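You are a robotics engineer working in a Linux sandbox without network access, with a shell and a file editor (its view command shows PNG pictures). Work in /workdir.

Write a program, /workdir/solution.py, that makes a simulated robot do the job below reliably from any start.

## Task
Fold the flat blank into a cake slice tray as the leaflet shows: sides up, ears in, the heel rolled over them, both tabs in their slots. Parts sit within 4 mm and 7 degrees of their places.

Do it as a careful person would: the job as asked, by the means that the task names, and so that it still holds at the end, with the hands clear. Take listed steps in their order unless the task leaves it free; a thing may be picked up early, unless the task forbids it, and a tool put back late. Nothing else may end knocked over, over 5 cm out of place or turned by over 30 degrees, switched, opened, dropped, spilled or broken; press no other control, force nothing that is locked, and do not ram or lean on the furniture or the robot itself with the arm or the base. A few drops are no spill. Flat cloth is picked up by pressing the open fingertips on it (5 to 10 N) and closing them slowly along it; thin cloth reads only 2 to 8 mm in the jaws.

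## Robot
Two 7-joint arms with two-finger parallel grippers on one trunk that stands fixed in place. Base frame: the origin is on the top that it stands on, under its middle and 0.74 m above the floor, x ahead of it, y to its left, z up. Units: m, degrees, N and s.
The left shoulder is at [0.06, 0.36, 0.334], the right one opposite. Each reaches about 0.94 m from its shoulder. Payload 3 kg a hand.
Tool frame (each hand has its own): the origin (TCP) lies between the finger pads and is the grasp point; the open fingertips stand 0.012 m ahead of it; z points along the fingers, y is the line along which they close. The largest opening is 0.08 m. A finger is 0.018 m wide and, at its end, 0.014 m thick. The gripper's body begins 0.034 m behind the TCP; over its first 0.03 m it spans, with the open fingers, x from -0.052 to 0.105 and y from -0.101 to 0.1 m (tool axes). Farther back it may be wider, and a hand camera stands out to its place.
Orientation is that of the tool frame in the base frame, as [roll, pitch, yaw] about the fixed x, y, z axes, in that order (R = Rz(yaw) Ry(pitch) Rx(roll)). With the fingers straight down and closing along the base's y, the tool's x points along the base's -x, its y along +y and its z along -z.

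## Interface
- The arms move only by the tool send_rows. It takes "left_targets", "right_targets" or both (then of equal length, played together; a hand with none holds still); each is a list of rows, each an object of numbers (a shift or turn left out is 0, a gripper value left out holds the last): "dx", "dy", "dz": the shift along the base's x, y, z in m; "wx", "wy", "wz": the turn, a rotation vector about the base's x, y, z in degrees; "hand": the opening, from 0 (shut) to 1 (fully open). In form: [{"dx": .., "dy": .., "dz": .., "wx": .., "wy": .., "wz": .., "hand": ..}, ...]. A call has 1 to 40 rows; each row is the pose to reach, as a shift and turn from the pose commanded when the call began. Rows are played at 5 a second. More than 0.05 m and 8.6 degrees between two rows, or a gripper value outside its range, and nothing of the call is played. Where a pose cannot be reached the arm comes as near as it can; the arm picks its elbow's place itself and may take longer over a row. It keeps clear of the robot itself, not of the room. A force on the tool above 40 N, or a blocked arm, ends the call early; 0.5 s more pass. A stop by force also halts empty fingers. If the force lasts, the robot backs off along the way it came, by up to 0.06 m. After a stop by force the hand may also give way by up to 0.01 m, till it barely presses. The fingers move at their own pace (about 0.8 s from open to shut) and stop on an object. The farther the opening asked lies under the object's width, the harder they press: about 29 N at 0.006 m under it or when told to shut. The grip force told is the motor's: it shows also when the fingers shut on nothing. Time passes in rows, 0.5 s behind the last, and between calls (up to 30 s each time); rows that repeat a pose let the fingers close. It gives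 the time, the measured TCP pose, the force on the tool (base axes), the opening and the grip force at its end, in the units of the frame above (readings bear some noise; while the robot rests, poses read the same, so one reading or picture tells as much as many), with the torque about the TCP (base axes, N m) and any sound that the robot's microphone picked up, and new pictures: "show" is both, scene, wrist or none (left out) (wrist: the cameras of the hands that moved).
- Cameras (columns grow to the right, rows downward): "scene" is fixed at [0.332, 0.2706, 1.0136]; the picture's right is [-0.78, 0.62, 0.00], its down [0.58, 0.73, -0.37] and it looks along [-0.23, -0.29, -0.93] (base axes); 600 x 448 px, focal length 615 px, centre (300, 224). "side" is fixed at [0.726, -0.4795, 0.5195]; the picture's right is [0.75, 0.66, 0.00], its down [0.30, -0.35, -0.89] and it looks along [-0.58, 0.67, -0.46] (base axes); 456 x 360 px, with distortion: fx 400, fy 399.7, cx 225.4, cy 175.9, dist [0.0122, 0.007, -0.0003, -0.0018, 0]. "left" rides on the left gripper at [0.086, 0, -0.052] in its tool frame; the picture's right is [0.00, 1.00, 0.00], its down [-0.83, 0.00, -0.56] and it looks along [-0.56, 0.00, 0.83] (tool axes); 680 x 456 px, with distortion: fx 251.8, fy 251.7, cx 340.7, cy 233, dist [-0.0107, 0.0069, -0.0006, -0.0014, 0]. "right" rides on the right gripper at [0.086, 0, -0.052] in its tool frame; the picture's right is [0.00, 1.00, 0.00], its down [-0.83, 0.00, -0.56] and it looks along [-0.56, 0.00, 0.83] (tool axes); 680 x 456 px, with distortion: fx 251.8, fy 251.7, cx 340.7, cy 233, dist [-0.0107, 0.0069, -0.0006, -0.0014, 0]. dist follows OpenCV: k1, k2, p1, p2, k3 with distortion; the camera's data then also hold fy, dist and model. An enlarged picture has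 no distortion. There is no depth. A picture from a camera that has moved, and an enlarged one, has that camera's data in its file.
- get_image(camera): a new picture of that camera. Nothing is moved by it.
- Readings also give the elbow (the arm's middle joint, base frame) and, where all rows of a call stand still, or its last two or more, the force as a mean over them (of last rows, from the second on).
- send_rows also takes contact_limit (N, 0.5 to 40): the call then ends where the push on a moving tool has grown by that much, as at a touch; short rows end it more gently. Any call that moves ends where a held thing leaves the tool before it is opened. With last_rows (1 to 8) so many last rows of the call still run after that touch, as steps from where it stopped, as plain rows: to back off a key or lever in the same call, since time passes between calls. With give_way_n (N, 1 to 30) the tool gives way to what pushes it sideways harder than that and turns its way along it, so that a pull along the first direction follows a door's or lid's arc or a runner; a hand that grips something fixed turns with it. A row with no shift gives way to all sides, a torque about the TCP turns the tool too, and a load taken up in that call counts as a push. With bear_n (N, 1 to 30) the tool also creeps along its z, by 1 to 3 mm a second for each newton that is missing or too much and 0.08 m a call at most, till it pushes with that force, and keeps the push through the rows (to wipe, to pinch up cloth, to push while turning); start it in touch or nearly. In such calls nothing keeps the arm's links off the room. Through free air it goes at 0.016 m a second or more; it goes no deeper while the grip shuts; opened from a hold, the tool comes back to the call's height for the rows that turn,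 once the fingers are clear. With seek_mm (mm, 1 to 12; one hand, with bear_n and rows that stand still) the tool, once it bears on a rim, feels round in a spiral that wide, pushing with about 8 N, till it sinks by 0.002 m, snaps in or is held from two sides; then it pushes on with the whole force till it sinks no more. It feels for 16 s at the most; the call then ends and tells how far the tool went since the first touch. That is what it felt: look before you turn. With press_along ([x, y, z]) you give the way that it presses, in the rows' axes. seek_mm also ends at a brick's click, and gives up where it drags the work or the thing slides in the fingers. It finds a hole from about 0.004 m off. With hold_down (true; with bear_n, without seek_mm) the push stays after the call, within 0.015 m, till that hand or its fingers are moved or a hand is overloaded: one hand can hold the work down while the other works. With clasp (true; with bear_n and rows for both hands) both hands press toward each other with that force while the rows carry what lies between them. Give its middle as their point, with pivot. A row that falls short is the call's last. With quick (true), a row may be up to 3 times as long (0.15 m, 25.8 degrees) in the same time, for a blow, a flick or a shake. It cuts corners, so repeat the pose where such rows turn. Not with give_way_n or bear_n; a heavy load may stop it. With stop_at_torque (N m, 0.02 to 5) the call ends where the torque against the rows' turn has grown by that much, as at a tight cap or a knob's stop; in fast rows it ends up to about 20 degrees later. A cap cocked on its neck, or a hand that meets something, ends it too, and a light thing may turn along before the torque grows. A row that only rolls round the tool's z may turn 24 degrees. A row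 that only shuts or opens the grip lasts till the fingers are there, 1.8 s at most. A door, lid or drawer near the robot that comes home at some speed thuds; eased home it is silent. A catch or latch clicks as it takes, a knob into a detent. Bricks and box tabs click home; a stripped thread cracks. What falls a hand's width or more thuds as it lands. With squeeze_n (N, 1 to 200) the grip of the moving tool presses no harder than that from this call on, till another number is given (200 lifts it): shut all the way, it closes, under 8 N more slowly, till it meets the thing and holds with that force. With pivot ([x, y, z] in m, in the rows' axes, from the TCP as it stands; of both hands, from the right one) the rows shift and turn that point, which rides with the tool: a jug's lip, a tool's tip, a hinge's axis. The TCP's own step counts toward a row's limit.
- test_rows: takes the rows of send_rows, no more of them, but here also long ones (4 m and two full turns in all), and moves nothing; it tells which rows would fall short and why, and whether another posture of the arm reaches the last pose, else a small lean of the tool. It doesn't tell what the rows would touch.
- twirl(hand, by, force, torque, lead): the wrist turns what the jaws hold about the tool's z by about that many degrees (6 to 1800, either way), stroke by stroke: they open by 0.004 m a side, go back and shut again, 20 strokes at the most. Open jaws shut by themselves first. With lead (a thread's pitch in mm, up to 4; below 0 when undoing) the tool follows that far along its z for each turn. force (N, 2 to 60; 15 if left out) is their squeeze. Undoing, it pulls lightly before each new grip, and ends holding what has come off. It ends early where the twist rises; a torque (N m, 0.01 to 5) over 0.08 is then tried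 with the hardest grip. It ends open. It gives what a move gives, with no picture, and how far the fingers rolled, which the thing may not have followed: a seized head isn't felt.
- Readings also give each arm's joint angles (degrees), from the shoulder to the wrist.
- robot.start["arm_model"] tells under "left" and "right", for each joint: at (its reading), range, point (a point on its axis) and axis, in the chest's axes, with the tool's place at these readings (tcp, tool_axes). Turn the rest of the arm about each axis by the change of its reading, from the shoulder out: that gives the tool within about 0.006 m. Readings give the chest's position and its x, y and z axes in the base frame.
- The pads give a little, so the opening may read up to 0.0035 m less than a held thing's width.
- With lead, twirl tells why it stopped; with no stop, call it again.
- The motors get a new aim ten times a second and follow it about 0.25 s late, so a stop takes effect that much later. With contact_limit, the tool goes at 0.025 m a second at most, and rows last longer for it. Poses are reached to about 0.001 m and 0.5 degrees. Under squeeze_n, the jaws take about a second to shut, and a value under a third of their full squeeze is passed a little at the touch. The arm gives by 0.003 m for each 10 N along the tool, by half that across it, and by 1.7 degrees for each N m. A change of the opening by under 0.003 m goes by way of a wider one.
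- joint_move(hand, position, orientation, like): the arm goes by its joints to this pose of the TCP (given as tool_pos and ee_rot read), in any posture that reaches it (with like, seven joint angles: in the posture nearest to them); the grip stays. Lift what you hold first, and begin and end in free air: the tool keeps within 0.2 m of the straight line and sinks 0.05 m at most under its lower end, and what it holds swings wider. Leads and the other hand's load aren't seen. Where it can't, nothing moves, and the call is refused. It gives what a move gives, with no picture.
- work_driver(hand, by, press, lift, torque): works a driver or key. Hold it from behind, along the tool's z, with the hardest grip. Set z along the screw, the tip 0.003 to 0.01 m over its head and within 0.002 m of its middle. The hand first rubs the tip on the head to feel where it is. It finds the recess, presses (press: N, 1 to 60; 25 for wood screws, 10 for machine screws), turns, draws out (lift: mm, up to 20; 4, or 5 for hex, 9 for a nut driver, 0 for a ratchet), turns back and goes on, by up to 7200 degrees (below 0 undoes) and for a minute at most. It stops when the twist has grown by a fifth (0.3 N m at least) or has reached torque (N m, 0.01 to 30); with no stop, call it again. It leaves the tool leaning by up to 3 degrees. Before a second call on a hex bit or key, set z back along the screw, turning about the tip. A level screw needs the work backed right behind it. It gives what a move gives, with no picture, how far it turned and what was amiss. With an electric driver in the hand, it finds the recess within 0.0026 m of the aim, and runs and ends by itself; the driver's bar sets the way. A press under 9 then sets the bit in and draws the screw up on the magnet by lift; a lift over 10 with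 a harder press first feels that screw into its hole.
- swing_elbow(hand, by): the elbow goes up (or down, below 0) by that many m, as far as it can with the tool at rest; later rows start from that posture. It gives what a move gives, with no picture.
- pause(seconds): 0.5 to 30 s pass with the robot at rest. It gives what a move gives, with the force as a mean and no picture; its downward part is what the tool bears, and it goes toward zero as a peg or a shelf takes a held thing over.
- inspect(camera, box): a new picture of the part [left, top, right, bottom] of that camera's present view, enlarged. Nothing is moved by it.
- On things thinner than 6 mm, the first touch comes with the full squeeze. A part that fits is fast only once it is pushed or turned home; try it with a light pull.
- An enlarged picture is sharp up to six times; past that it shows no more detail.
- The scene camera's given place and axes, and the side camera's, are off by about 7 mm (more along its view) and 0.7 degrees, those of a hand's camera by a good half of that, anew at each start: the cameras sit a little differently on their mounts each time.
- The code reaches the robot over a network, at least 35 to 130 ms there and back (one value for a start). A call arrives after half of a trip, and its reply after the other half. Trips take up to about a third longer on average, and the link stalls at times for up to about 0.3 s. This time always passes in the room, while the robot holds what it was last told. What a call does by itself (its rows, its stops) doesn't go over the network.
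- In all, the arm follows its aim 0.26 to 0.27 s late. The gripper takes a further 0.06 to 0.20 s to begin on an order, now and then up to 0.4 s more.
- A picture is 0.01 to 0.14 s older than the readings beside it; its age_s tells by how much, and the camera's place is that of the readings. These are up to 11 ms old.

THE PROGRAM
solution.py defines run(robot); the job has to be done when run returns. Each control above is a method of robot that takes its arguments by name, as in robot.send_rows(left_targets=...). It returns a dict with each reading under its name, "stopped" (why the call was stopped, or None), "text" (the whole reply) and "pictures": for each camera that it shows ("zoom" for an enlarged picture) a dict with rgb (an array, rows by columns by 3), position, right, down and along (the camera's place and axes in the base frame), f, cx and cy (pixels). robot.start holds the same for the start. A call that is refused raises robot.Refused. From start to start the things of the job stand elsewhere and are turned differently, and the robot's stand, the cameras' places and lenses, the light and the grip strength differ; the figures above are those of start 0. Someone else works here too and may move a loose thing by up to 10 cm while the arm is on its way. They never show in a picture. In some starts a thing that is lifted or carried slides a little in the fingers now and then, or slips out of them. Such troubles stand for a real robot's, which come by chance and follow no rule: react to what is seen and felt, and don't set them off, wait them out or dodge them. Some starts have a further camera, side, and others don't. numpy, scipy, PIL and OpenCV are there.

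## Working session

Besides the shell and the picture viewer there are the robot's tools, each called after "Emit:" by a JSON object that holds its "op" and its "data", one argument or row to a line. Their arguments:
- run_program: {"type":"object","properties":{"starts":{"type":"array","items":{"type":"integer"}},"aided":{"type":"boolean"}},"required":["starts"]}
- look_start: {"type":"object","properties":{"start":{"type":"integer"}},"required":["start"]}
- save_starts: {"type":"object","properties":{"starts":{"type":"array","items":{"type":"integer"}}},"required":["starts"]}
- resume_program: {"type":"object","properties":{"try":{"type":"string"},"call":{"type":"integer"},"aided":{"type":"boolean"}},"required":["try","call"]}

Start 0 reads:
time: 0.0
left_tool_pos: [0.4851, 0.3474, 0.3069]
left_ee_rot: [180.0, 0.0, 180.0]
left_ft_force: [0.5, 0.0, -0.5]
left_wrist_torque: [0.02, 0.0, -0.01]
left_finger_gap: 0.0799
left_grip_force: 0.1
left_joint angles: [0.3, -19.5, 1.3, 143.3, 0.5, 56.1, 1.3]
left_elbow: [0.0342, 0.3555, 0.6574]
right_tool_pos: [0.5264, -0.0487, 0.3338]
right_ee_rot: [180.0, 0.0, 180.0]
right_ft_force: [0.2, 0.4, 0.7]
right_wrist_torque: [0.03, 0.02, 0.02]
right_finger_gap: 0.0798
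right_grip_force: 0.0
right_joint angles: [29.2, 2.2, 4.5, 115.6, -0.2, 62.3, 33.9]
right_elbow: [0.138, -0.3059, 0.6448]
chest position: [-0.0001, -0.0, 0.334]
chest axes: [[1.0, 0.0, 0.0], [0.0, 1.0, 0.0], [0.0, 0.0, 1.0]]
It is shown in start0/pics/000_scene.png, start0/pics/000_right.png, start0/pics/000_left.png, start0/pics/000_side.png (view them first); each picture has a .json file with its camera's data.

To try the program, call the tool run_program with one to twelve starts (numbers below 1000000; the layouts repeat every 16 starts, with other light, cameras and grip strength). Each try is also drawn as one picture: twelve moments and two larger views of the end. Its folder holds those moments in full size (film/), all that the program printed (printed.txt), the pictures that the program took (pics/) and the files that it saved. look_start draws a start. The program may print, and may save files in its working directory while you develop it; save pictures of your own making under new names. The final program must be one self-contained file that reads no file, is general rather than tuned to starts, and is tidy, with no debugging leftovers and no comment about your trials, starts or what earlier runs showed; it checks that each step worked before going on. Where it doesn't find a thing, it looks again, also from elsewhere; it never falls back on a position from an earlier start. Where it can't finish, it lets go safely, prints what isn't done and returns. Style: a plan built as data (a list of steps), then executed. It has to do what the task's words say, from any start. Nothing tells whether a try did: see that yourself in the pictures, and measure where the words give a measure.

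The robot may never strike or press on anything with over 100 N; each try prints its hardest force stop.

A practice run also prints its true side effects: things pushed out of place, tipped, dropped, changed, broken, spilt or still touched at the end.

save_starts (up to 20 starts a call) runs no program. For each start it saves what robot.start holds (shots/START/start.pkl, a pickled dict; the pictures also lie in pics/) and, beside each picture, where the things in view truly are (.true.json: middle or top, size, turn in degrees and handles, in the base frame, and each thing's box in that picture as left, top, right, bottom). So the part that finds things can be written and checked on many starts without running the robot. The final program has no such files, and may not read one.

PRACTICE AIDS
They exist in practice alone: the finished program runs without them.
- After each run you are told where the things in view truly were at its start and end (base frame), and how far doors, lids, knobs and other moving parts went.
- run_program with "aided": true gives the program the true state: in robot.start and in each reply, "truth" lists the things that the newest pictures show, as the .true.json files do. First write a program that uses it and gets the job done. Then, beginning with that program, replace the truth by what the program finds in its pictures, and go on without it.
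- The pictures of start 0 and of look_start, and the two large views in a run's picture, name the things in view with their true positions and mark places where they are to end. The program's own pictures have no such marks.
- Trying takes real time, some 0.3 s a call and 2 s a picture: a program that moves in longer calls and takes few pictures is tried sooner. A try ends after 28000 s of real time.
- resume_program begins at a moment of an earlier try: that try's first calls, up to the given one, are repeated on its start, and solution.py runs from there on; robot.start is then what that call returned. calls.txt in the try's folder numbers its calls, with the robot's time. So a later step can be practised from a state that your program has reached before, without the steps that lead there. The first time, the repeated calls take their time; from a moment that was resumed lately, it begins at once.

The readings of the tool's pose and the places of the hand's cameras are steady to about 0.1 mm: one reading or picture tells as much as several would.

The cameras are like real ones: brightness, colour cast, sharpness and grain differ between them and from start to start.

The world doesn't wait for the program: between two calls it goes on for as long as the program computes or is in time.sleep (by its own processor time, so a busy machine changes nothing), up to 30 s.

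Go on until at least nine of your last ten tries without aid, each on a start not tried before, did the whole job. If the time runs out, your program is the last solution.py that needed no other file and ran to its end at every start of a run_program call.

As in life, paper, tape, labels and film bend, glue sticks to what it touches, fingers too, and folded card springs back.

```bash
cd /workdir; ls -laR . | head -50; cat start0/pics/*.json; nproc; free -g; python3 -V
```

```text
.:
total 16
drwxr-xr-x  4 agent agent 4096 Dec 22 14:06 .
drwxr-xr-x 22 root  root  4096 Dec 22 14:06 ..
drwxr-xr-x  2 agent agent 4096 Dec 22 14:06 pics
drwxr-xr-x  3 agent agent 4096 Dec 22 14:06 start0

./pics:
total 8
drwxr-xr-x 2 agent agent 4096 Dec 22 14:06 .
drwxr-xr-x 4 agent agent 4096 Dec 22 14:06 ..

./start0:
total 12
drwxr-xr-x 3 agent agent 4096 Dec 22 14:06 .
drwxr-xr-x 4 agent agent 4096 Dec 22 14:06 ..
drwxr-xr-x 2 agent agent 4096 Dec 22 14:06 pics

./start0/pics:
total 1204
drwxr-xr-x 2 agent agent   4096 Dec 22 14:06 .
drwxr-xr-x 3 agent agent   4096 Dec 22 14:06 ..
-rw-r--r-- 1 agent agent    274 Jan  1  1970 000_left.json
-rw-r--r-- 1 agent agent 331182 Jan  1  1970 000_left.png
-rw-r--r-- 1 agent agent    274 Jan  1  1970 000_right.json
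-rw-r--r-- 1 agent agent 313571 Jan  1  1970 000_right.png
-rw-r--r-- 1 agent agent    197 Jan  1  1970 000_scene.json
-rw-r--r-- 1 agent agent 333172 Jan  1  1970 000_scene.png
-rw-r--r-- 1 agent agent    274 Jan  1  1970 000_side.json
-rw-r--r-- 1 agent agent 222945 Jan  1  1970 000_side.png
{"position": [0.3992, 0.3478, 0.359], "right": [0.0008, 1.0, -0.0009], "down": [0.8271, -0.0002, 0.562], "along": [0.562, -0.0011, -0.8271], "f": 251.8, "cx": 340.7, "cy": 233.0, "fy": 251.7, "dist": [-0.0107, 0.0069, -0.0006, -0.0014, 0], "model": "radial", "age_s": 0.075}{"position": [0.439, -0.0488, 0.386], "right": [0.0004, 1.0, -0.001], "down": [0.8269, 0.0003, 0.5623], "along": [0.5623, -0.0011, -0.8269], "f": 251.8, "cx": 340.7, "cy": 233.0, "fy": 251.7, "dist": [-0.0107, 0.0069, -0.0006, -0.0014, 0], "model": "radial", "age_s": 0.104}{"position": [0.332, 0.2706, 1.0136], "right": [-0.7815, 0.6239, 0.0], "down": [0.5792, 0.7256, -0.3716], "along": [-0.2318, -0.2904, -0.9284], "f": 615.4, "cx": 300.0, "cy": 224.0, "age_s": 0.081}{"position": [0.726, -0.4795, 0.5195], "right": [0.7538, 0.6572, 0.0], "down": [0.3033, -0.3478, -0.8872], "along": [-0.583, 0.6687, -0.4615], "f": 400.0, "cx": 225.4, "cy": 175.9, "fy": 399.7, "dist": [0.0122, 0.007, -0.0003, -0.0018, 0], "model": "radial", "age_s": 0.082}2
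               total        used        free      shared  buff/cache   available
Mem:               3           0           3           0           0           3
Swap:              0           0           0
Python 3.13.15
```

View /workdir/start0/pics/000_scene.png

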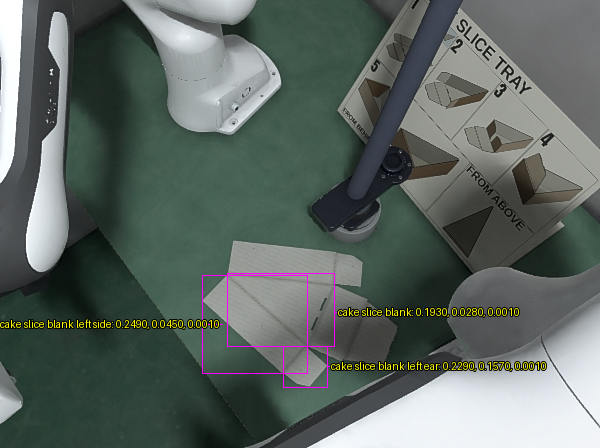

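View /workdir/start0/pics/000_right.png

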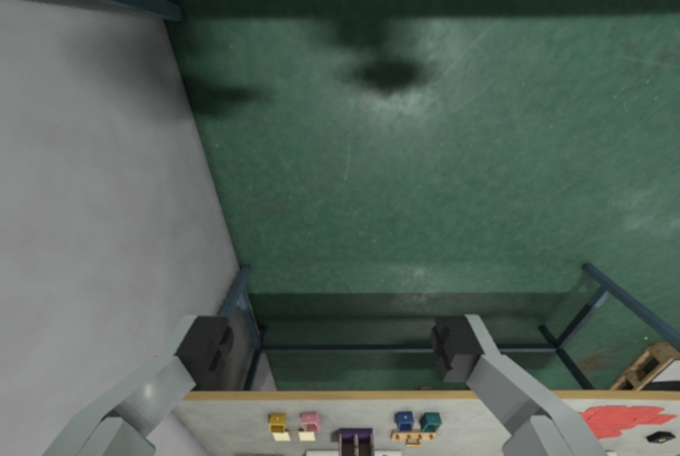

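View /workdir/start0/pics/000_left.png

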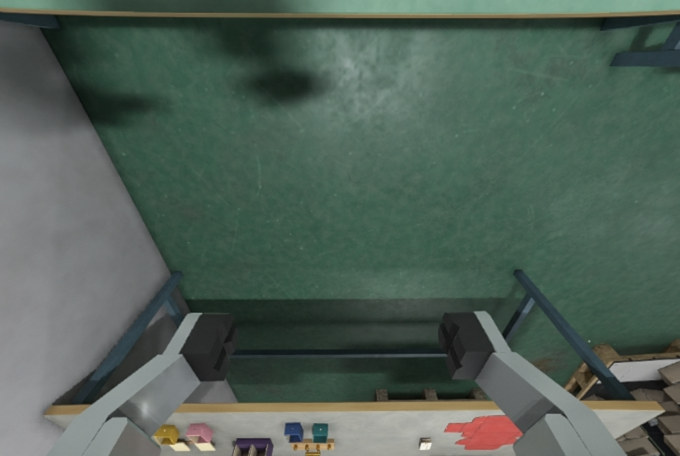

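View /workdir/start0/pics/000_side.png

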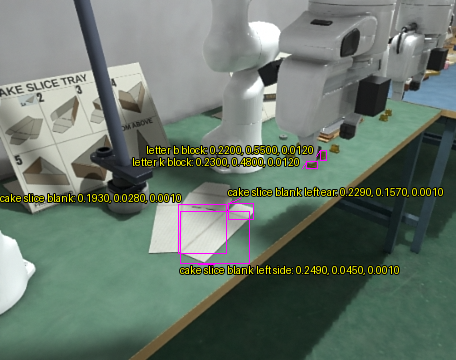

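Emit:
{"op": "save_starts", "data": {
  "starts": [0,1,2,3,4,5,6,7,8,9,10,11,12,13,14,15]
}}

```text
shots/0: start.pkl, pics/000_scene.true.json, pics/000_right.true.json, pics/000_left.true.json, pics/000_side.true.json
shots/1: start.pkl, pics/000_scene.true.json, pics/000_right.true.json, pics/000_left.true.json, pics/000_side.true.json
shots/2: start.pkl, pics/000_scene.true.json, pics/000_right.true.json, pics/000_left.true.json, pics/000_side.true.json
shots/3: start.pkl, pics/000_scene.true.json, pics/000_right.true.json, pics/000_left.true.json, pics/000_side.true.json
shots/4: start.pkl, pics/000_scene.true.json, pics/000_right.true.json, pics/000_left.true.json, pics/000_side.true.json
shots/5: start.pkl, pics/000_scene.true.json, pics/000_right.true.json, pics/000_left.true.json, pics/000_side.true.json
shots/6: start.pkl, pics/000_scene.true.json, pics/000_right.true.json, pics/000_left.true.json, pics/000_side.true.json
shots/7: start.pkl, pics/000_scene.true.json, pics/000_right.true.json, pics/000_left.true.json, pics/000_side.true.json
shots/8: start.pkl, pics/000_scene.true.json, pics/000_right.true.json, pics/000_left.true.json, pics/000_side.true.json
shots/9: start.pkl, pics/000_scene.true.json, pics/000_right.true.json, pics/000_left.true.json, pics/000_side.true.json
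shots/10: start.pkl, pics/000_scene.true.json, pics/000_right.true.json, pics/000_left.true.json, pics/000_side.true.json
shots/11: start.pkl, pics/000_scene.true.json, pics/000_right.true.json, pics/000_left.true.json, pics/000_side.true.json
shots/12: start.pkl, pics/000_scene.true.json, pics/000_right.true.json, pics/000_left.true.json, pics/000_side.true.json
shots/13: start.pkl, pics/000_scene.true.json, pics/000_right.true.json, pics/000_left.true.json, pics/000_side.true.json
shots/14: start.pkl, pics/000_scene.true.json, pics/000_right.true.json, pics/000_left.true.json, pics/000_side.true.json
shots/15: start.pkl, pics/000_scene.true.json, pics/000_right.true.json, pics/000_left.true.json, pics/000_side.true.json
```

```bash
cd /workdir; ls -R shots | head -40; cat shots/0/pics/*.true.json; pip list 2>/dev/null
```

```text
shots:
0
1
10
11
12
13
14
15
2
3
4
5
6
7
8
9

shots/0:
pics
start.pkl

shots/0/pics:
000_left.json
000_left.png
000_left.true.json
000_right.json
000_right.png
000_right.true.json
000_scene.json
000_scene.png
000_scene.true.json
000_side.json
000_side.png
000_side.true.json

shots/1:
pics
start.pkl

{"time_s": 0.0, "things": [{"name": "cake slice blank", "centre": [0.193, 0.028, 0.001], "size": [0.112, 0.175, 0.002], "yaw": -153.0, "tilt": 0, "foot_top_z": [0.0, 0.002]}, {"name": "letter k block", "centre": [0.23, 0.48, 0.012], "size": [0.021, 0.028, 0.023], "yaw": 98.0, "tilt": 0, "foot_top_z": [0.0, 0.023]}, {"name": "cake slice blank left ear", "centre": [0.229, 0.157, 0.001], "handles": [[0.215, 0.17, 0.001]], "moves": "turns", "axis": [0.99, 0.17, 0.0], "pivot": [0.234, 0.134, 0.001], "now": -0.0, "shut_open": [107.0, 0.0]}, {"name": "cake slice blank left side", "centre": [0.249, 0.045, 0.001], "moves": "turns", "axis": [0.17, -0.99, 0.0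], "pivot": [0.22, 0.04, 0.001], "now": -0.0, "shut_open": [90.0, 0.0]}, {"name": "letter b block", "centre": [0.22, 0.55, 0.012], "size": [0.018, 0.028, 0.023], "yaw": 84.0, "tilt": 0, "foot_top_z": [0.0, 0.023]}]}{"time_s": 0.0, "things": [{"name": "cake slice blank", "centre": [0.193, 0.028, 0.001], "size": [0.112, 0.175, 0.002], "yaw": -153.0, "tilt": 0, "foot_top_z": [0.0, 0.002]}, {"name": "letter k block", "centre": [0.23, 0.48, 0.012], "size": [0.021, 0.028, 0.023], "yaw": 98.0, "tilt": 0, "foot_top_z": [0.0, 0.023]}, {"name": "cake slice blank left ear", "centre": [0.229, 0.157, 0.001], "handles": [[0.215, 0.17, 0.001]], "moves": "turns", "axis": [0.99, 0.17, 0.0], "pivot": [0.234, 0.134, 0.001], "now": -0.0, "shut_open": [107.0, 0.0]}, {"name": "cake slice blank left side", "centre": [0.249, 0.045, 0.001], "moves": "turns", "axis": [0.17, -0.99, 0.0], "pivot": [0.22, 0.04, 0.001], "now": -0.0, "shut_open": [90.0, 0.0]}, {"name": "letter b block", "centre": [0.22, 0.55, 0.012], "size": [0.018, 0.028, 0.023], "yaw": 84.0, "tilt": 0, "foot_top_z": [0.0, 0.023]}]}{"time_s": 0.0, "things": [{"name": "cake slice blank", "centre": [0.193, 0.028, 0.001], "size": [0.112, 0.175, 0.002], "yaw": -153.0, "tilt": 0, "foot_top_z": [0.0, 0.002], "box": [227, 273, 334, 346]}, {"name": "letter k block", "centre": [0.23, 0.48, 0.012], "size": [0.021, 0.028, 0.023], "yaw": 98.0, "tilt": 0, "foot_top_z": [0.0, 0.023]}, {"name": "cake slice blank left ear", "centre": [0.229, 0.157, 0.001], "handles": [[0.215, 0.17, 0.001]], "moves": "turns", "axis": [0.99, 0.17, 0.0], "pivot": [0.234, 0.134, 0.001], "now": -0.0, "shut_open": [107.0, 0.0], "box": [283, 346, 327, 387]}, {"name": "cake slice blank left side", "centre": [0.249, 0.045, 0.001], "moves": "turns", "axis": [0.17, -0.99, 0.0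], "pivot": [0.22, 0.04, 0.001], "now": -0.0, "shut_open": [90.0, 0.0], "box": [202, 275, 307, 373]}, {"name": "letter b block", "centre": [0.22, 0.55, 0.012], "size": [0.018, 0.028, 0.023], "yaw": 84.0, "tilt": 0, "foot_top_z": [0.0, 0.023]}]}{"time_s": 0.0, "things": [{"name": "cake slice blank", "centre": [0.193, 0.028, 0.001], "size": [0.112, 0.175, 0.002], "yaw": -153.0, "tilt": 0, "foot_top_z": [0.0, 0.002], "box": [178, 204, 226, 253]}, {"name": "letter k block", "centre": [0.23, 0.48, 0.012], "size": [0.021, 0.028, 0.023], "yaw": 98.0, "tilt": 0, "foot_top_z": [0.0, 0.023], "box": [306, 161, 317, 168]}, {"name": "cake slice blank left ear", "centre": [0.229, 0.157, 0.001], "handles": [[0.215, 0.17, 0.001]], "moves": "turns", "axis": [0.99, 0.17, 0.0], "pivot": [0.234, 0.134, 0.001], "now": -0.0, "shut_open": [107.0, 0.0], "box": [228, 203, 253, 219]}, {"name": "cake slice blank left side", "centre": [0.249, 0.045, 0.001], "moves": "turns", "axis": [0.17, -0.99, 0.0], "pivot": [0.22, 0.04, 0.001], "now": -0.0, "shut_open": [90.0, 0.0], "box": [180, 211, 249, 263]}, {"name": "letter b block", "centre": [0.22, 0.55, 0.012], "size": [0.018, 0.028, 0.023], "yaw": 84.0, "tilt": 0, "foot_top_z": [0.0, 0.023], "box": [320, 150, 326, 160]}]}
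```

```bash
cd /workdir; python3 -c "
import pickle,json,numpy as np
s=pickle.load(open('shots/0/start.pkl','rb'))
for k,v in s.items():
    if k=='pictures':
        for c,p in v.items(): print(c,{a:(b.shape if a=='rgb' else b) for a,b in p.items()})
    else: print(k,':',v)
for i in range(16):
    print('---',i)
    t=json.load(open(f'shots/{i}/pics/000_scene.true.json'))
    for th in t['things']:
        print({k:v for k,v in th.items() if k not in('box','foot_top_z','tilt','moves')})
    s=pickle.load(open(f'shots/{i}/start.pkl','rb'))
    print(s['left_tool_pos'],s['right_tool_pos'],s['pictures']['scene']['position'],s['pictures']['side']['position'] if 'side' in s['pictures'] else None, s['chest position'] if 'chest position' in s else '')
"; python3 -m pip list 2>/dev/null; which gcc g++ cc
```

```text
stopped : None
text : time: 0.0
left_tool_pos: [0.4851, 0.3474, 0.3069]
left_ee_rot: [180.0, 0.0, 180.0]
left_ft_force: [0.5, 0.0, -0.5]
left_wrist_torque: [0.02, 0.0, -0.01]
left_finger_gap: 0.0799
left_grip_force: 0.1
left_joint angles: [0.3, -19.5, 1.3, 143.3, 0.5, 56.1, 1.3]
left_elbow: [0.0342, 0.3555, 0.6574]
right_tool_pos: [0.5264, -0.0487, 0.3338]
right_ee_rot: [180.0, 0.0, 180.0]
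right_ft_force: [0.2, 0.4, 0.7]
right_wrist_torque: [0.03, 0.02, 0.02]
right_finger_gap: 0.0798
right_grip_force: 0.0
right_joint angles: [29.2, 2.2, 4.5, 115.6, -0.2, 62.3, 33.9]
right_elbow: [0.138, -0.3059, 0.6448]
chest position: [-0.0001, -0.0, 0.334]
chest axes: [[1.0, 0.0, 0.0], [0.0, 1.0, 0.0], [0.0, 0.0, 1.0]]
time : 0.0
left_tool_pos : [0.4851, 0.3474, 0.3069]
left_ee_rot : [180.0, 0.0, 180.0]
left_ft_force : [0.5, 0.0, -0.5]
left_wrist_torque : [0.02, 0.0, -0.01]
left_finger_gap : 0.0799
left_grip_force : 0.1
left_joint angles : [0.3, -19.5, 1.3, 143.3, 0.5, 56.1, 1.3]
left_elbow : [0.0342, 0.3555, 0.6574]
right_tool_pos : [0.5264, -0.0487, 0.3338]
right_ee_rot : [180.0, 0.0, 180.0]
right_ft_force : [0.2, 0.4, 0.7]
right_wrist_torque : [0.03, 0.02, 0.02]
right_finger_gap : 0.0798
right_grip_force : 0.0
right_joint angles : [29.2, 2.2, 4.5, 115.6, -0.2, 62.3, 33.9]
right_elbow : [0.138, -0.3059, 0.6448]
chest position : [-0.0001, -0.0, 0.334]
chest axes : [[1.0, 0.0, 0.0], [0.0, 1.0, 0.0], [0.0, 0.0, 1.0]]
scene {'position': array([0.332 , 0.2706, 1.0136]), 'right': array([-0.7815,  0.6239,  0.    ]), 'down': array([ 0.5792,  0.7256, -0.3716]), 'along': array([-0.2318, -0.2904, -0.9284]), 'f': 615.4, 'cx': 300.0, 'cy': 224.0, 'age_s': 0.081, 'rgb': (448, 600, 3)}
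right {'position': array([ 0.439 , -0.0488,  0.386 ]), 'right': array([ 4.e-04,  1.e+00, -1.e-03]), 'down': array([8.269e-01, 3.000e-04, 5.623e-01]), 'along': array([ 0.5623, -0.0011, -0.8269]), 'f': 251.8, 'cx': 340.7, 'cy': 233.0, 'fy': 251.7, 'dist': array([-0.0107,  0.0069, -0.0006, -0.0014,  0.    ]), 'model': 'radial', 'age_s': 0.104, 'rgb': (456, 680, 3)}
left {'position': array([0.3992, 0.3478, 0.359 ]), 'right': array([ 8.e-04,  1.e+00, -9.e-04]), 'down': array([ 8.271e-01, -2.000e-04,  5.620e-01]), 'along': array([ 0.562 , -0.0011, -0.8271]), 'f': 251.8, 'cx': 340.7, 'cy': 233.0, 'fy': 251.7, 'dist': array([-0.0107,  0.0069, -0.0006, -0.0014,  0.    ]), 'model': 'radial', 'age_s': 0.075, 'rgb': (456, 680, 3)}
side {'position': array([ 0.726 , -0.4795,  0.5195]), 'right': array([0.7538, 0.6572, 0.    ]), 'down': array([ 0.3033, -0.3478, -0.8872]), 'along': array([-0.583 ,  0.6687, -0.4615]), 'f': 400.0, 'cx': 225.4, 'cy': 175.9, 'fy': 399.7, 'dist': array([ 0.0122,  0.007 , -0.0003, -0.0018,  0.    ]), 'model': 'radial', 'age_s': 0.082, 'rgb': (360, 456, 3)}
arm_model : {'left': {'at': [0.34, -19.48, 1.31, 143.33, 0.52, 56.15, 1.27], 'range': [[-164.0, 164.0], [-99.0, 99.0], [-164.0, 164.0], [6.0, 174.0], [-164.0, 164.0], [-33.0, 179.0], [-209.0, 119.0]], 'point': [[0.06, 0.36, 0.0], [0.06, 0.36, 0.0], [-0.0454, 0.3606, 0.2979], [0.0324, 0.3583, 0.3255], [0.3971, 0.3494, 0.18], [0.3971, 0.3494, 0.18], [0.4851, 0.3474, 0.073]], 'axis': [[0.0, 0.0, -1.0], [0.0059, 1.0, 0.0], [0.3335, -0.002, -0.9428], [0.0274, 0.9996, 0.0076], [-0.8302, 0.0185, 0.5571], [0.0223, 0.9998, 0.0], [0.0001, 0.0, 1.0]], 'slides': [False, False, False, False, False, False, False], 'tcp': [0.4851, 0.3474, -0.027], 'tool_axes': [[-1.0, 0.0001, 0.0001], [0.0001, 1.0, 0.0], [-0.0001, 0.0, -1.0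]]}, 'right': {'at': [29.24, 2.17, 4.54, 115.57, -0.2, 62.26, 33.87], 'range': [[-164.0, 164.0], [-99.0, 99.0], [-164.0, 164.0], [6.0, 174.0], [-164.0, 164.0], [-33.0, 179.0], [-209.0, 119.0]], 'point': [[0.06, -0.36, 0.0], [0.06, -0.36, 0.0], [0.0705, -0.3541, 0.3158], [0.139, -0.3083, 0.3127], [0.4532, -0.0977, 0.207], [0.4532, -0.0977, 0.207], [0.5263, -0.0487, 0.1]], 'axis': [[0.0, 0.0, 1.0], [-0.4885, 0.8726, 0.0], [0.0331, 0.0185, 0.9993], [-0.556, 0.8312, 0.003], [0.7349, 0.4933, -0.4654], [-0.5574, 0.8303, 0.0], [0.0, 0.0, -1.0]], 'slides': [False, False, False, False, False, False, False], 'tcp': [0.5263, -0.0487, 0.0], 'tool_axes': [[-1.0, -0.0001, 0.0], [-0.0001, 1.0, 0.0], [0.0, 0.0, -1.0]]}}
--- 0
{'name': 'cake slice blank', 'centre': [0.193, 0.028, 0.001], 'size': [0.112, 0.175, 0.002], 'yaw': -153.0}
{'name': 'letter k block', 'centre': [0.23, 0.48, 0.012], 'size': [0.021, 0.028, 0.023], 'yaw': 98.0}
{'name': 'cake slice blank left ear', 'centre': [0.229, 0.157, 0.001], 'handles': [[0.215, 0.17, 0.001]], 'axis': [0.99, 0.17, 0.0], 'pivot': [0.234, 0.134, 0.001], 'now': -0.0, 'shut_open': [107.0, 0.0]}
{'name': 'cake slice blank left side', 'centre': [0.249, 0.045, 0.001], 'axis': [0.17, -0.99, 0.0], 'pivot': [0.22, 0.04, 0.001], 'now': -0.0, 'shut_open': [90.0, 0.0]}
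{'name': 'letter b block', 'centre': [0.22, 0.55, 0.012], 'size': [0.018, 0.028, 0.023], 'yaw': 84.0}
[0.4851, 0.3474, 0.3069] [0.5264, -0.0487, 0.3338] [0.332  0.2706 1.0136] [ 0.726  -0.4795  0.5195] [-0.0001, -0.0, 0.334]
--- 1
{'name': 'cake slice blank', 'centre': [0.17, -0.008, 0.001], 'size': [0.112, 0.175, 0.002], 'yaw': 9.0}
{'name': 'leaflet', 'centre': [0.437, 0.021, 0.133], 'size': [0.42, 0.193, 0.265], 'yaw': -75.0}
{'name': 'cake slice blank right ear', 'centre': [0.275, -0.091, 0.001], 'handles': [[0.278, -0.107, 0.001]], 'axis': [-0.9, -0.44, 0.0], 'pivot': [0.266, -0.07, 0.001], 'now': -0.0, 'shut_open': [107.0, 0.0]}
{'name': 'cake slice blank right side', 'centre': [0.226, 0.011, 0.001], 'axis': [0.44, -0.9, 0.0], 'pivot': [0.199, -0.002, 0.001], 'now': -0.0, 'shut_open': [90.0, 0.0]}
[0.5527, 0.0881, 0.2382] [0.55, -0.3417, 0.3164] [0.0809 0.0751 0.9975] [-0.3538  0.4505  0.4405] [-0.0002, 0.0001, 0.334]
--- 2
{'name': 'cake slice blank', 'centre': [0.086, -0.157, 0.001], 'size': [0.112, 0.175, 0.002], 'yaw': -87.0}
{'name': 'leaflet', 'centre': [0.376, -0.102, 0.133], 'size': [0.42, 0.193, 0.265], 'yaw': -85.0}
[0.4787, -0.0795, 0.3001] [0.4405, -0.5123, 0.341] [ 0.2836 -0.1129  1.0333] [-0.4203  0.3902  0.4112] [-0.0001, -0.0002, 0.3339]
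--- 3
{'name': 'cake slice blank', 'centre': [0.17, -0.032, 0.001], 'size': [0.112, 0.175, 0.002], 'yaw': 68.0}
{'name': 'leaflet', 'centre': [0.504, 0.01, 0.133], 'size': [0.42, 0.193, 0.265], 'yaw': -89.0}
{'name': 'cake slice blank inner wall', 'centre': [0.338, -0.098, 0.001], 'handles': [[0.36, -0.107, 0.001]], 'axis': [-0.37, -0.93, 0.0], 'pivot': [0.312, -0.088, 0.001], 'now': -0.0, 'shut_open': [90.0, 0.0]}
{'name': 'cake slice blank left ear', 'centre': [0.228, -0.152, 0.001], 'handles': [[0.248, -0.153, 0.001]], 'axis': [-0.63, -0.78, 0.0], 'pivot': [0.21, -0.139, 0.001], 'now': -0.0, 'shut_open': [107.0, 0.0]}
{'name': 'cake slice blank wall top', 'centre': [0.31, -0.087, 0.001], 'axis': [-0.37, -0.93, 0.0], 'pivot': [0.307, -0.086, 0.001], 'now': -0.0, 'shut_open': [90.0, 0.0]}
{'name': 'cake slice blank right ear', 'centre': [0.295, 0.016, 0.001], 'handles': [[0.311, 0.01, 0.001]], 'axis': [-0.07, -1.0, 0.0], 'pivot': [0.272, 0.019, 0.001], 'now': -0.0, 'shut_open': [107.0, 0.0]}
{'name': 'cake slice blank heel wall', 'centre': [0.28, -0.075, 0.001], 'axis': [-0.37, -0.93, 0.0], 'pivot': [0.252, -0.064, 0.001], 'now': -0.0, 'shut_open': [90.0, 0.0]}
{'name': 'letter y block', 'centre': [0.15, -0.49, 0.012], 'size': [0.02, 0.028, 0.023], 'yaw': 93.0}
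[0.5391, 0.1517, 0.3324] [0.4421, -0.3433, 0.3145] [ 0.1371 -0.2421  1.0145] [-0.3074 -1.5092  0.7037] [0.0, 0.0, 0.3341]
--- 4
{'name': 'cake slice blank', 'centre': [0.187, -0.039, 0.001], 'size': [0.112, 0.175, 0.002], 'yaw': -61.0}
{'name': 'leaflet', 'centre': [0.478, -0.11, 0.133], 'size': [0.42, 0.193, 0.265], 'yaw': -87.0}
{'name': 'cake slice blank right side', 'centre': [0.223, -0.085, 0.001], 'axis': [-0.69, -0.72, 0.0], 'pivot': [0.201, -0.064, 0.001], 'now': -0.0, 'shut_open': [90.0, 0.0]}
{'name': 'cake slice blank left side', 'centre': [0.168, 0.016, 0.001], 'axis': [0.98, 0.19, 0.0], 'pivot': [0.174, -0.013, 0.001], 'now': -0.0, 'shut_open': [90.0, 0.0]}
{'name': 'letter y block', 'centre': [0.15, -0.54, 0.012], 'size': [0.02, 0.028, 0.023], 'yaw': 93.0}
{'name': 'leaflet', 'centre': [0.489, -0.86, 0.133], 'size': [0.42, 0.193, 0.265], 'yaw': -90.0}
{'name': 'letter e block', 'centre': [0.16, -0.61, 0.012], 'size': [0.017, 0.028, 0.023], 'yaw': -80.0}
[0.4853, 0.0056, 0.2675] [0.4944, -0.4548, 0.2561] [-0.0327 -0.119   0.9958] [-0.6583 -1.3623  0.821 ] [0.0002, 0.0002, 0.3342]
--- 5
{'name': 'cake slice blank', 'centre': [0.139, 0.013, 0.001], 'size': [0.112, 0.175, 0.002], 'yaw': 2.0}
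{'name': 'leaflet', 'centre': [0.41, -0.126, 0.133], 'size': [0.42, 0.193, 0.265], 'yaw': -103.0}
{'name': 'cake slice blank right ear', 'centre': [0.232, -0.082, 0.001], 'handles': [[0.234, -0.099, 0.001]], 'axis': [-0.94, -0.33, 0.0], 'pivot': [0.226, -0.06, 0.001], 'now': -0.0, 'shut_open': [107.0, 0.0]}
{'name': 'cake slice blank right side', 'centre': [0.196, 0.025, 0.001], 'axis': [0.33, -0.94, 0.0], 'pivot': [0.168, 0.015, 0.001], 'now': -0.0, 'shut_open': [90.0, 0.0]}
[0.5456, 0.1248, 0.2571] [0.4831, -0.2714, 0.3032] [-0.0611  0.3798  0.8132] [ 0.298  -0.8877  0.3213] [-0.0001, -0.0002, 0.334]
--- 6
{'name': 'cake slice blank', 'centre': [0.174, 0.033, 0.001], 'size': [0.112, 0.175, 0.002], 'yaw': -9.0}
{'name': 'leaflet', 'centre': [0.513, 0.047, 0.133], 'size': [0.42, 0.193, 0.265], 'yaw': -90.0}
{'name': 'cake slice blank right ear', 'centre': [0.248, -0.078, 0.001], 'handles': [[0.246, -0.095, 0.001]], 'axis': [-0.99, -0.15, 0.0], 'pivot': [0.246, -0.055, 0.001], 'now': -0.0, 'shut_open': [107.0, 0.0]}
{'name': 'cake slice blank right side', 'centre': [0.232, 0.034, 0.001], 'axis': [0.15, -0.99, 0.0], 'pivot': [0.202, 0.029, 0.001], 'now': -0.0, 'shut_open': [90.0, 0.0]}
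{'name': 'cake slice blank heel wall', 'centre': [0.155, -0.084, 0.001], 'axis': [-0.99, 0.15, 0.0], 'pivot': [0.16, -0.054, 0.001], 'now': -0.0, 'shut_open': [90.0, 0.0]}
{'name': 'cake slice blank wall top', 'centre': [0.15, -0.115, 0.001], 'axis': [-0.99, 0.15, 0.0], 'pivot': [0.151, -0.113, 0.001], 'now': -0.0, 'shut_open': [90.0, 0.0]}
{'name': 'cake slice blank inner wall', 'centre': [0.146, -0.145, 0.001], 'handles': [[0.142, -0.169, 0.001]], 'axis': [-0.99, 0.15, 0.0], 'pivot': [0.15, -0.118, 0.001], 'now': -0.0, 'shut_open': [90.0, 0.0]}
[0.5016, 0.1864, 0.2349] [0.4683, -0.1266, 0.2376] [-0.1461  0.1281  1.2526] [ 0.3702 -0.758   0.3157] [0.0001, -0.0001, 0.334]
--- 7
{'name': 'cake slice blank', 'centre': [0.293, -0.001, 0.001], 'size': [0.112, 0.175, 0.002], 'yaw': -148.0}
{'name': 'leaflet', 'centre': [0.514, -0.135, 0.133], 'size': [0.42, 0.193, 0.265], 'yaw': -88.0}
{'name': 'cake slice blank left side', 'centre': [0.347, 0.021, 0.001], 'axis': [0.26, -0.97, 0.0], 'pivot': [0.318, 0.013, 0.001], 'now': -0.0, 'shut_open': [90.0, 0.0]}
{'name': 'cake slice blank right side', 'centre': [0.249, -0.041, 0.001], 'axis': [-0.76, 0.65, 0.0], 'pivot': [0.269, -0.018, 0.001], 'now': -0.0, 'shut_open': [90.0, 0.0]}
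[0.5923, 0.3388, 0.3057] [0.5921, -0.1368, 0.2743] [0.437  0.0792 1.0477] [ 0.0789 -0.7904  0.4144] [-0.0, 0.0, 0.3341]
--- 8
{'name': 'cake slice blank', 'centre': [0.183, 0.033, 0.001], 'size': [0.112, 0.175, 0.002], 'yaw': 24.0}
{'name': 'cake slice blank right ear', 'centre': [0.306, -0.019, 0.001], 'handles': [[0.313, -0.034, 0.001]], 'axis': [-0.75, -0.67, 0.0], 'pivot': [0.292, -0.001, 0.001], 'now': -0.0, 'shut_open': [107.0, 0.0]}
{'name': 'cake slice blank inner wall', 'centre': [0.257, -0.131, 0.001], 'handles': [[0.267, -0.152, 0.001]], 'axis': [-0.91, -0.41, 0.0], 'pivot': [0.245, -0.106, 0.001], 'now': -0.0, 'shut_open': [90.0, 0.0]}
{'name': 'cake slice blank wall top', 'centre': [0.245, -0.103, 0.001], 'axis': [-0.91, -0.41, 0.0], 'pivot': [0.244, -0.101, 0.001], 'now': -0.0, 'shut_open': [90.0, 0.0]}
[0.5288, 0.2598, 0.2915] [0.5565, -0.1462, 0.3179] [0.325  0.0666 1.0023] [0.5747 0.768  0.3978] [0.0, 0.0001, 0.3339]
--- 9
{'name': 'cake slice blank', 'centre': [0.228, -0.094, 0.001], 'size': [0.112, 0.175, 0.002], 'yaw': 35.0}
{'name': 'leaflet', 'centre': [0.492, -0.094, 0.133], 'size': [0.42, 0.193, 0.265], 'yaw': -97.0}
{'name': 'cake slice blank inner wall', 'centre': [0.331, -0.242, 0.001], 'handles': [[0.344, -0.261, 0.001]], 'axis': [-0.82, -0.57, 0.0], 'pivot': [0.315, -0.219, 0.001], 'now': -0.0, 'shut_open': [90.0, 0.0]}
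{'name': 'cake slice blank wall top', 'centre': [0.314, -0.217, 0.001], 'axis': [-0.82, -0.57, 0.0], 'pivot': [0.312, -0.215, 0.001], 'now': -0.0, 'shut_open': [90.0, 0.0]}
{'name': 'cake slice blank heel wall', 'centre': [0.295, -0.19, 0.001], 'axis': [-0.82, -0.57, 0.0], 'pivot': [0.278, -0.166, 0.001], 'now': -0.0, 'shut_open': [90.0, 0.0]}
{'name': 'cake slice blank left ear', 'centre': [0.21, -0.226, 0.001], 'handles': [[0.226, -0.238, 0.001]], 'axis': [-0.96, -0.3, 0.0], 'pivot': [0.201, -0.204, 0.001], 'now': -0.0, 'shut_open': [107.0, 0.0]}
{'name': 'cake slice blank right ear', 'centre': [0.359, -0.123, 0.001], 'handles': [[0.369, -0.136, 0.001]], 'axis': [-0.61, -0.79, 0.0], 'pivot': [0.341, -0.108, 0.001], 'now': -0.0, 'shut_open': [107.0, 0.0]}
{'name': 'cake slice blank right side', 'centre': [0.27, -0.052, 0.001], 'axis': [0.79, -0.61, 0.0], 'pivot': [0.251, -0.076, 0.001], 'now': -0.0, 'shut_open': [90.0, 0.0]}
{'name': 'cake slice blank left side', 'centre': [0.175, -0.118, 0.001], 'axis': [-0.3, 0.96, 0.0], 'pivot': [0.204, -0.109, 0.001], 'now': -0.0, 'shut_open': [90.0, 0.0]}
[0.5556, -0.0694, 0.3038] [0.4085, -0.3872, 0.2346] [-0.094  -0.0149  0.8866] [ 0.2224 -0.902   0.3522] [0.0001, 0.0001, 0.3339]
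--- 10
{'name': 'cake slice blank', 'centre': [0.233, 0.068, 0.001], 'size': [0.112, 0.175, 0.002], 'yaw': -151.0}
{'name': 'cake slice blank left side', 'centre': [0.289, 0.086, 0.001], 'axis': [0.2, -0.98, 0.0], 'pivot': [0.259, 0.08, 0.001], 'now': -0.0, 'shut_open': [90.0, 0.0]}
{'name': 'cake slice blank left ear', 'centre': [0.266, 0.197, 0.001], 'handles': [[0.251, 0.211, 0.001]], 'axis': [0.98, 0.2, 0.0], 'pivot': [0.272, 0.175, 0.001], 'now': -0.0, 'shut_open': [107.0, 0.0]}
{'name': 'letter k block', 'centre': [0.23, 0.58, 0.012], 'size': [0.021, 0.028, 0.023], 'yaw': 98.0}
{'name': 'cake slice blank right side', 'centre': [0.188, 0.031, 0.001], 'axis': [-0.72, 0.69, 0.0], 'pivot': [0.209, 0.053, 0.001], 'now': -0.0, 'shut_open': [90.0, 0.0]}
[0.5163, 0.4297, 0.2871] [0.5377, -0.0037, 0.2414] [0.414  0.1837 1.0295] [0.4322 0.9551 0.4997] [0.0001, 0.0002, 0.3341]
--- 11
{'name': 'cake slice blank', 'centre': [0.197, 0.027, 0.001], 'size': [0.112, 0.175, 0.002], 'yaw': -52.0}
{'name': 'leaflet', 'centre': [0.476, -0.068, 0.133], 'size': [0.42, 0.193, 0.265], 'yaw': -90.0}
{'name': 'cake slice blank right side', 'centre': [0.241, -0.012, 0.001], 'axis': [-0.57, -0.82, 0.0], 'pivot': [0.216, 0.005, 0.001], 'now': -0.0, 'shut_open': [90.0, 0.0]}
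{'name': 'cake slice blank right ear', 'centre': [0.175, -0.104, 0.001], 'handles': [[0.162, -0.115, 0.001]], 'axis': [-0.82, 0.57, 0.0], 'pivot': [0.189, -0.086, 0.001], 'now': -0.0, 'shut_open': [107.0, 0.0]}
[0.5912, 0.2882, 0.2434] [0.4532, -0.1733, 0.3367] [-0.0943  0.0026  0.885 ] [ 0.3927 -0.7605  0.4814] [-0.0001, -0.0001, 0.3341]
--- 12
{'name': 'cake slice blank', 'centre': [0.219, 0.007, 0.001], 'size': [0.112, 0.175, 0.002], 'yaw': -61.0}
{'name': 'leaflet', 'centre': [0.525, -0.005, 0.133], 'size': [0.42, 0.193, 0.265], 'yaw': -90.0}
[0.529, 0.2529, 0.3221] [0.528, -0.293, 0.3009] [-0.1052 -0.0111  0.8776] [-0.3254 -0.5771  0.5285] [0.0003, -0.0, 0.3341]
--- 13
{'name': 'cake slice blank', 'centre': [0.249, -0.129, 0.001], 'size': [0.112, 0.175, 0.002], 'yaw': 172.0}
{'name': 'leaflet', 'centre': [0.484, -0.117, 0.133], 'size': [0.42, 0.193, 0.265], 'yaw': -89.0}
{'name': 'cake slice blank left ear', 'centre': [0.352, -0.044, 0.001], 'handles': [[0.349, -0.025, 0.001]], 'axis': [0.9, -0.43, 0.0], 'pivot': [0.344, -0.066, 0.001], 'now': -0.0, 'shut_open': [107.0, 0.0]}
{'name': 'cake slice blank left side', 'centre': [0.304, -0.147, 0.001], 'axis': [-0.43, -0.9, 0.0], 'pivot': [0.277, -0.134, 0.001], 'now': -0.0, 'shut_open': [90.0, 0.0]}
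{'name': 'cake slice blank heel wall', 'centre': [0.266, -0.012, 0.001], 'axis': [0.99, -0.14, 0.0], 'pivot': [0.261, -0.042, 0.001], 'now': -0.0, 'shut_open': [90.0, 0.0]}
{'name': 'cake slice blank wall top', 'centre': [0.27, 0.02, 0.001], 'axis': [0.99, -0.14, 0.0], 'pivot': [0.27, 0.017, 0.001], 'now': -0.0, 'shut_open': [90.0, 0.0]}
{'name': 'cake slice blank inner wall', 'centre': [0.275, 0.05, 0.001], 'handles': [[0.278, 0.073, 0.001]], 'axis': [0.99, -0.14, 0.0], 'pivot': [0.271, 0.022, 0.001], 'now': -0.0, 'shut_open': [90.0, 0.0]}
{'name': 'cake slice blank right side', 'centre': [0.19, -0.131, 0.001], 'axis': [-0.16, 0.99, 0.0], 'pivot': [0.22, -0.126, 0.001], 'now': -0.0, 'shut_open': [90.0, 0.0]}
{'name': 'cake slice blank right ear', 'centre': [0.173, -0.019, 0.001], 'handles': [[0.175, -0.002, 0.001]], 'axis': [0.99, 0.16, 0.0], 'pivot': [0.176, -0.041, 0.001], 'now': -0.0, 'shut_open': [107.0, 0.0]}
[0.4841, -0.0321, 0.2411] [0.45, -0.42, 0.3421] [ 0.094  -0.1035  0.9694] [-0.3062  0.3865  0.3958] [-0.0, 0.0002, 0.334]
--- 14
{'name': 'cake slice blank', 'centre': [0.076, -0.194, 0.001], 'size': [0.112, 0.175, 0.002], 'yaw': 124.0}
{'name': 'leaflet', 'centre': [0.409, 0.026, 0.133], 'size': [0.42, 0.193, 0.265], 'yaw': -81.0}
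{'name': 'cake slice blank left ear', 'centre': [0.208, -0.213, 0.001], 'handles': [[0.22, -0.197, 0.001]], 'axis': [0.29, -0.96, 0.0], 'pivot': [0.187, -0.221, 0.001], 'now': -0.0, 'shut_open': [107.0, 0.0]}
{'name': 'letter e block', 'centre': [0.11, -0.61, 0.012], 'size': [0.017, 0.028, 0.023], 'yaw': -80.0}
{'name': 'cake slice blank inner wall', 'centre': [0.225, -0.092, 0.001], 'handles': [[0.245, -0.079, 0.001]], 'axis': [0.56, -0.83, 0.0], 'pivot': [0.202, -0.108, 0.001], 'now': -0.0, 'shut_open': [90.0, 0.0]}
{'name': 'cake slice blank left side', 'centre': [0.1, -0.247, 0.001], 'axis': [-0.96, -0.29, 0.0], 'pivot': [0.092, -0.218, 0.001], 'now': -0.0, 'shut_open': [90.0, 0.0]}
{'name': 'cake slice blank wall top', 'centre': [0.2, -0.109, 0.001], 'axis': [0.56, -0.83, 0.0], 'pivot': [0.198, -0.11, 0.001], 'now': -0.0, 'shut_open': [90.0, 0.0]}
{'name': 'letter k block', 'centre': [0.02, -0.53, 0.012], 'size': [0.021, 0.028, 0.023], 'yaw': -82.0}
{'name': 'letter b block', 'centre': [0.03, -0.6, 0.012], 'size': [0.018, 0.028, 0.023], 'yaw': -96.0}
{'name': 'cake slice blank heel wall', 'centre': [0.173, -0.127, 0.001], 'axis': [0.56, -0.83, 0.0], 'pivot': [0.149, -0.144, 0.001], 'now': -0.0, 'shut_open': [90.0, 0.0]}
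[0.4836, -0.0404, 0.3053] [0.3458, -0.4495, 0.2754] [-0.0709 -0.1266  0.9473] [-0.4243  0.3388  0.4321] [-0.0001, -0.0002, 0.3338]
--- 15
{'name': 'cake slice blank', 'centre': [0.191, 0.053, 0.001], 'size': [0.112, 0.175, 0.002], 'yaw': -26.0}
{'name': 'cake slice blank right ear', 'centre': [0.23, -0.075, 0.001], 'handles': [[0.223, -0.091, 0.001]], 'axis': [-0.99, 0.15, 0.0], 'pivot': [0.235, -0.053, 0.001], 'now': -0.0, 'shut_open': [107.0, 0.0]}
{'name': 'cake slice blank right side', 'centre': [0.248, 0.037, 0.001], 'axis': [-0.15, -0.99, 0.0], 'pivot': [0.218, 0.041, 0.001], 'now': -0.0, 'shut_open': [90.0, 0.0]}
{'name': 'letter k block', 'centre': [0.23, 0.48, 0.012], 'size': [0.021, 0.028, 0.023], 'yaw': 98.0}
[0.4792, 0.3156, 0.3358] [0.5293, -0.1046, 0.3094] [0.574  0.1821 1.3014] [1.0784 0.7895 0.5784] [0.0, 0.0001, 0.3341]which: no gcc in (/usr/local/sbin:/usr/local/bin:/usr/sbin:/usr/bin:/sbin:/bin)
which: no g++ in (/usr/local/sbin:/usr/local/bin:/usr/sbin:/usr/bin:/sbin:/bin)
which: no cc in (/usr/local/sbin:/usr/local/bin:/usr/sbin:/usr/bin:/sbin:/bin)
```

```bash
cd /workdir; mkdir -p view; python3 -c "
import cv2,numpy as np
for cam in ['scene','side']:
  ims=[cv2.imread(f'shots/{i}/pics/000_{cam}.png') for i in range(16)]
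  print([im.shape if im is not None else None for im in ims])
  ims=[cv2.resize(im,(480,360)) for im in ims]
  for i,im in enumerate(ims): cv2.putText(im,str(i),(5,25),0,0.9,(0,255,255),2)
  cv2.imwrite(f'view/all_{cam}.png',np.vstack([np.hstack(ims[r*4:r*4+4]) for r in range(4)]))
"
```

```text
[(448, 600, 3), (448, 600, 3), (448, 600, 3), (448, 600, 3), (448, 600, 3), (448, 600, 3), (448, 600, 3), (448, 600, 3), (448, 600, 3), (448, 600, 3), (448, 600, 3), (448, 600, 3), (448, 600, 3), (448, 600, 3), (448, 600, 3), (448, 600, 3)]
[(360, 456, 3), (360, 456, 3), (360, 456, 3), (360, 456, 3), (360, 456, 3), (360, 456, 3), (360, 456, 3), (360, 456, 3), (360, 456, 3), (360, 456, 3), (360, 456, 3), (360, 456, 3), (360, 456, 3), (360, 456, 3), (360, 456, 3), (360, 456, 3)]
```

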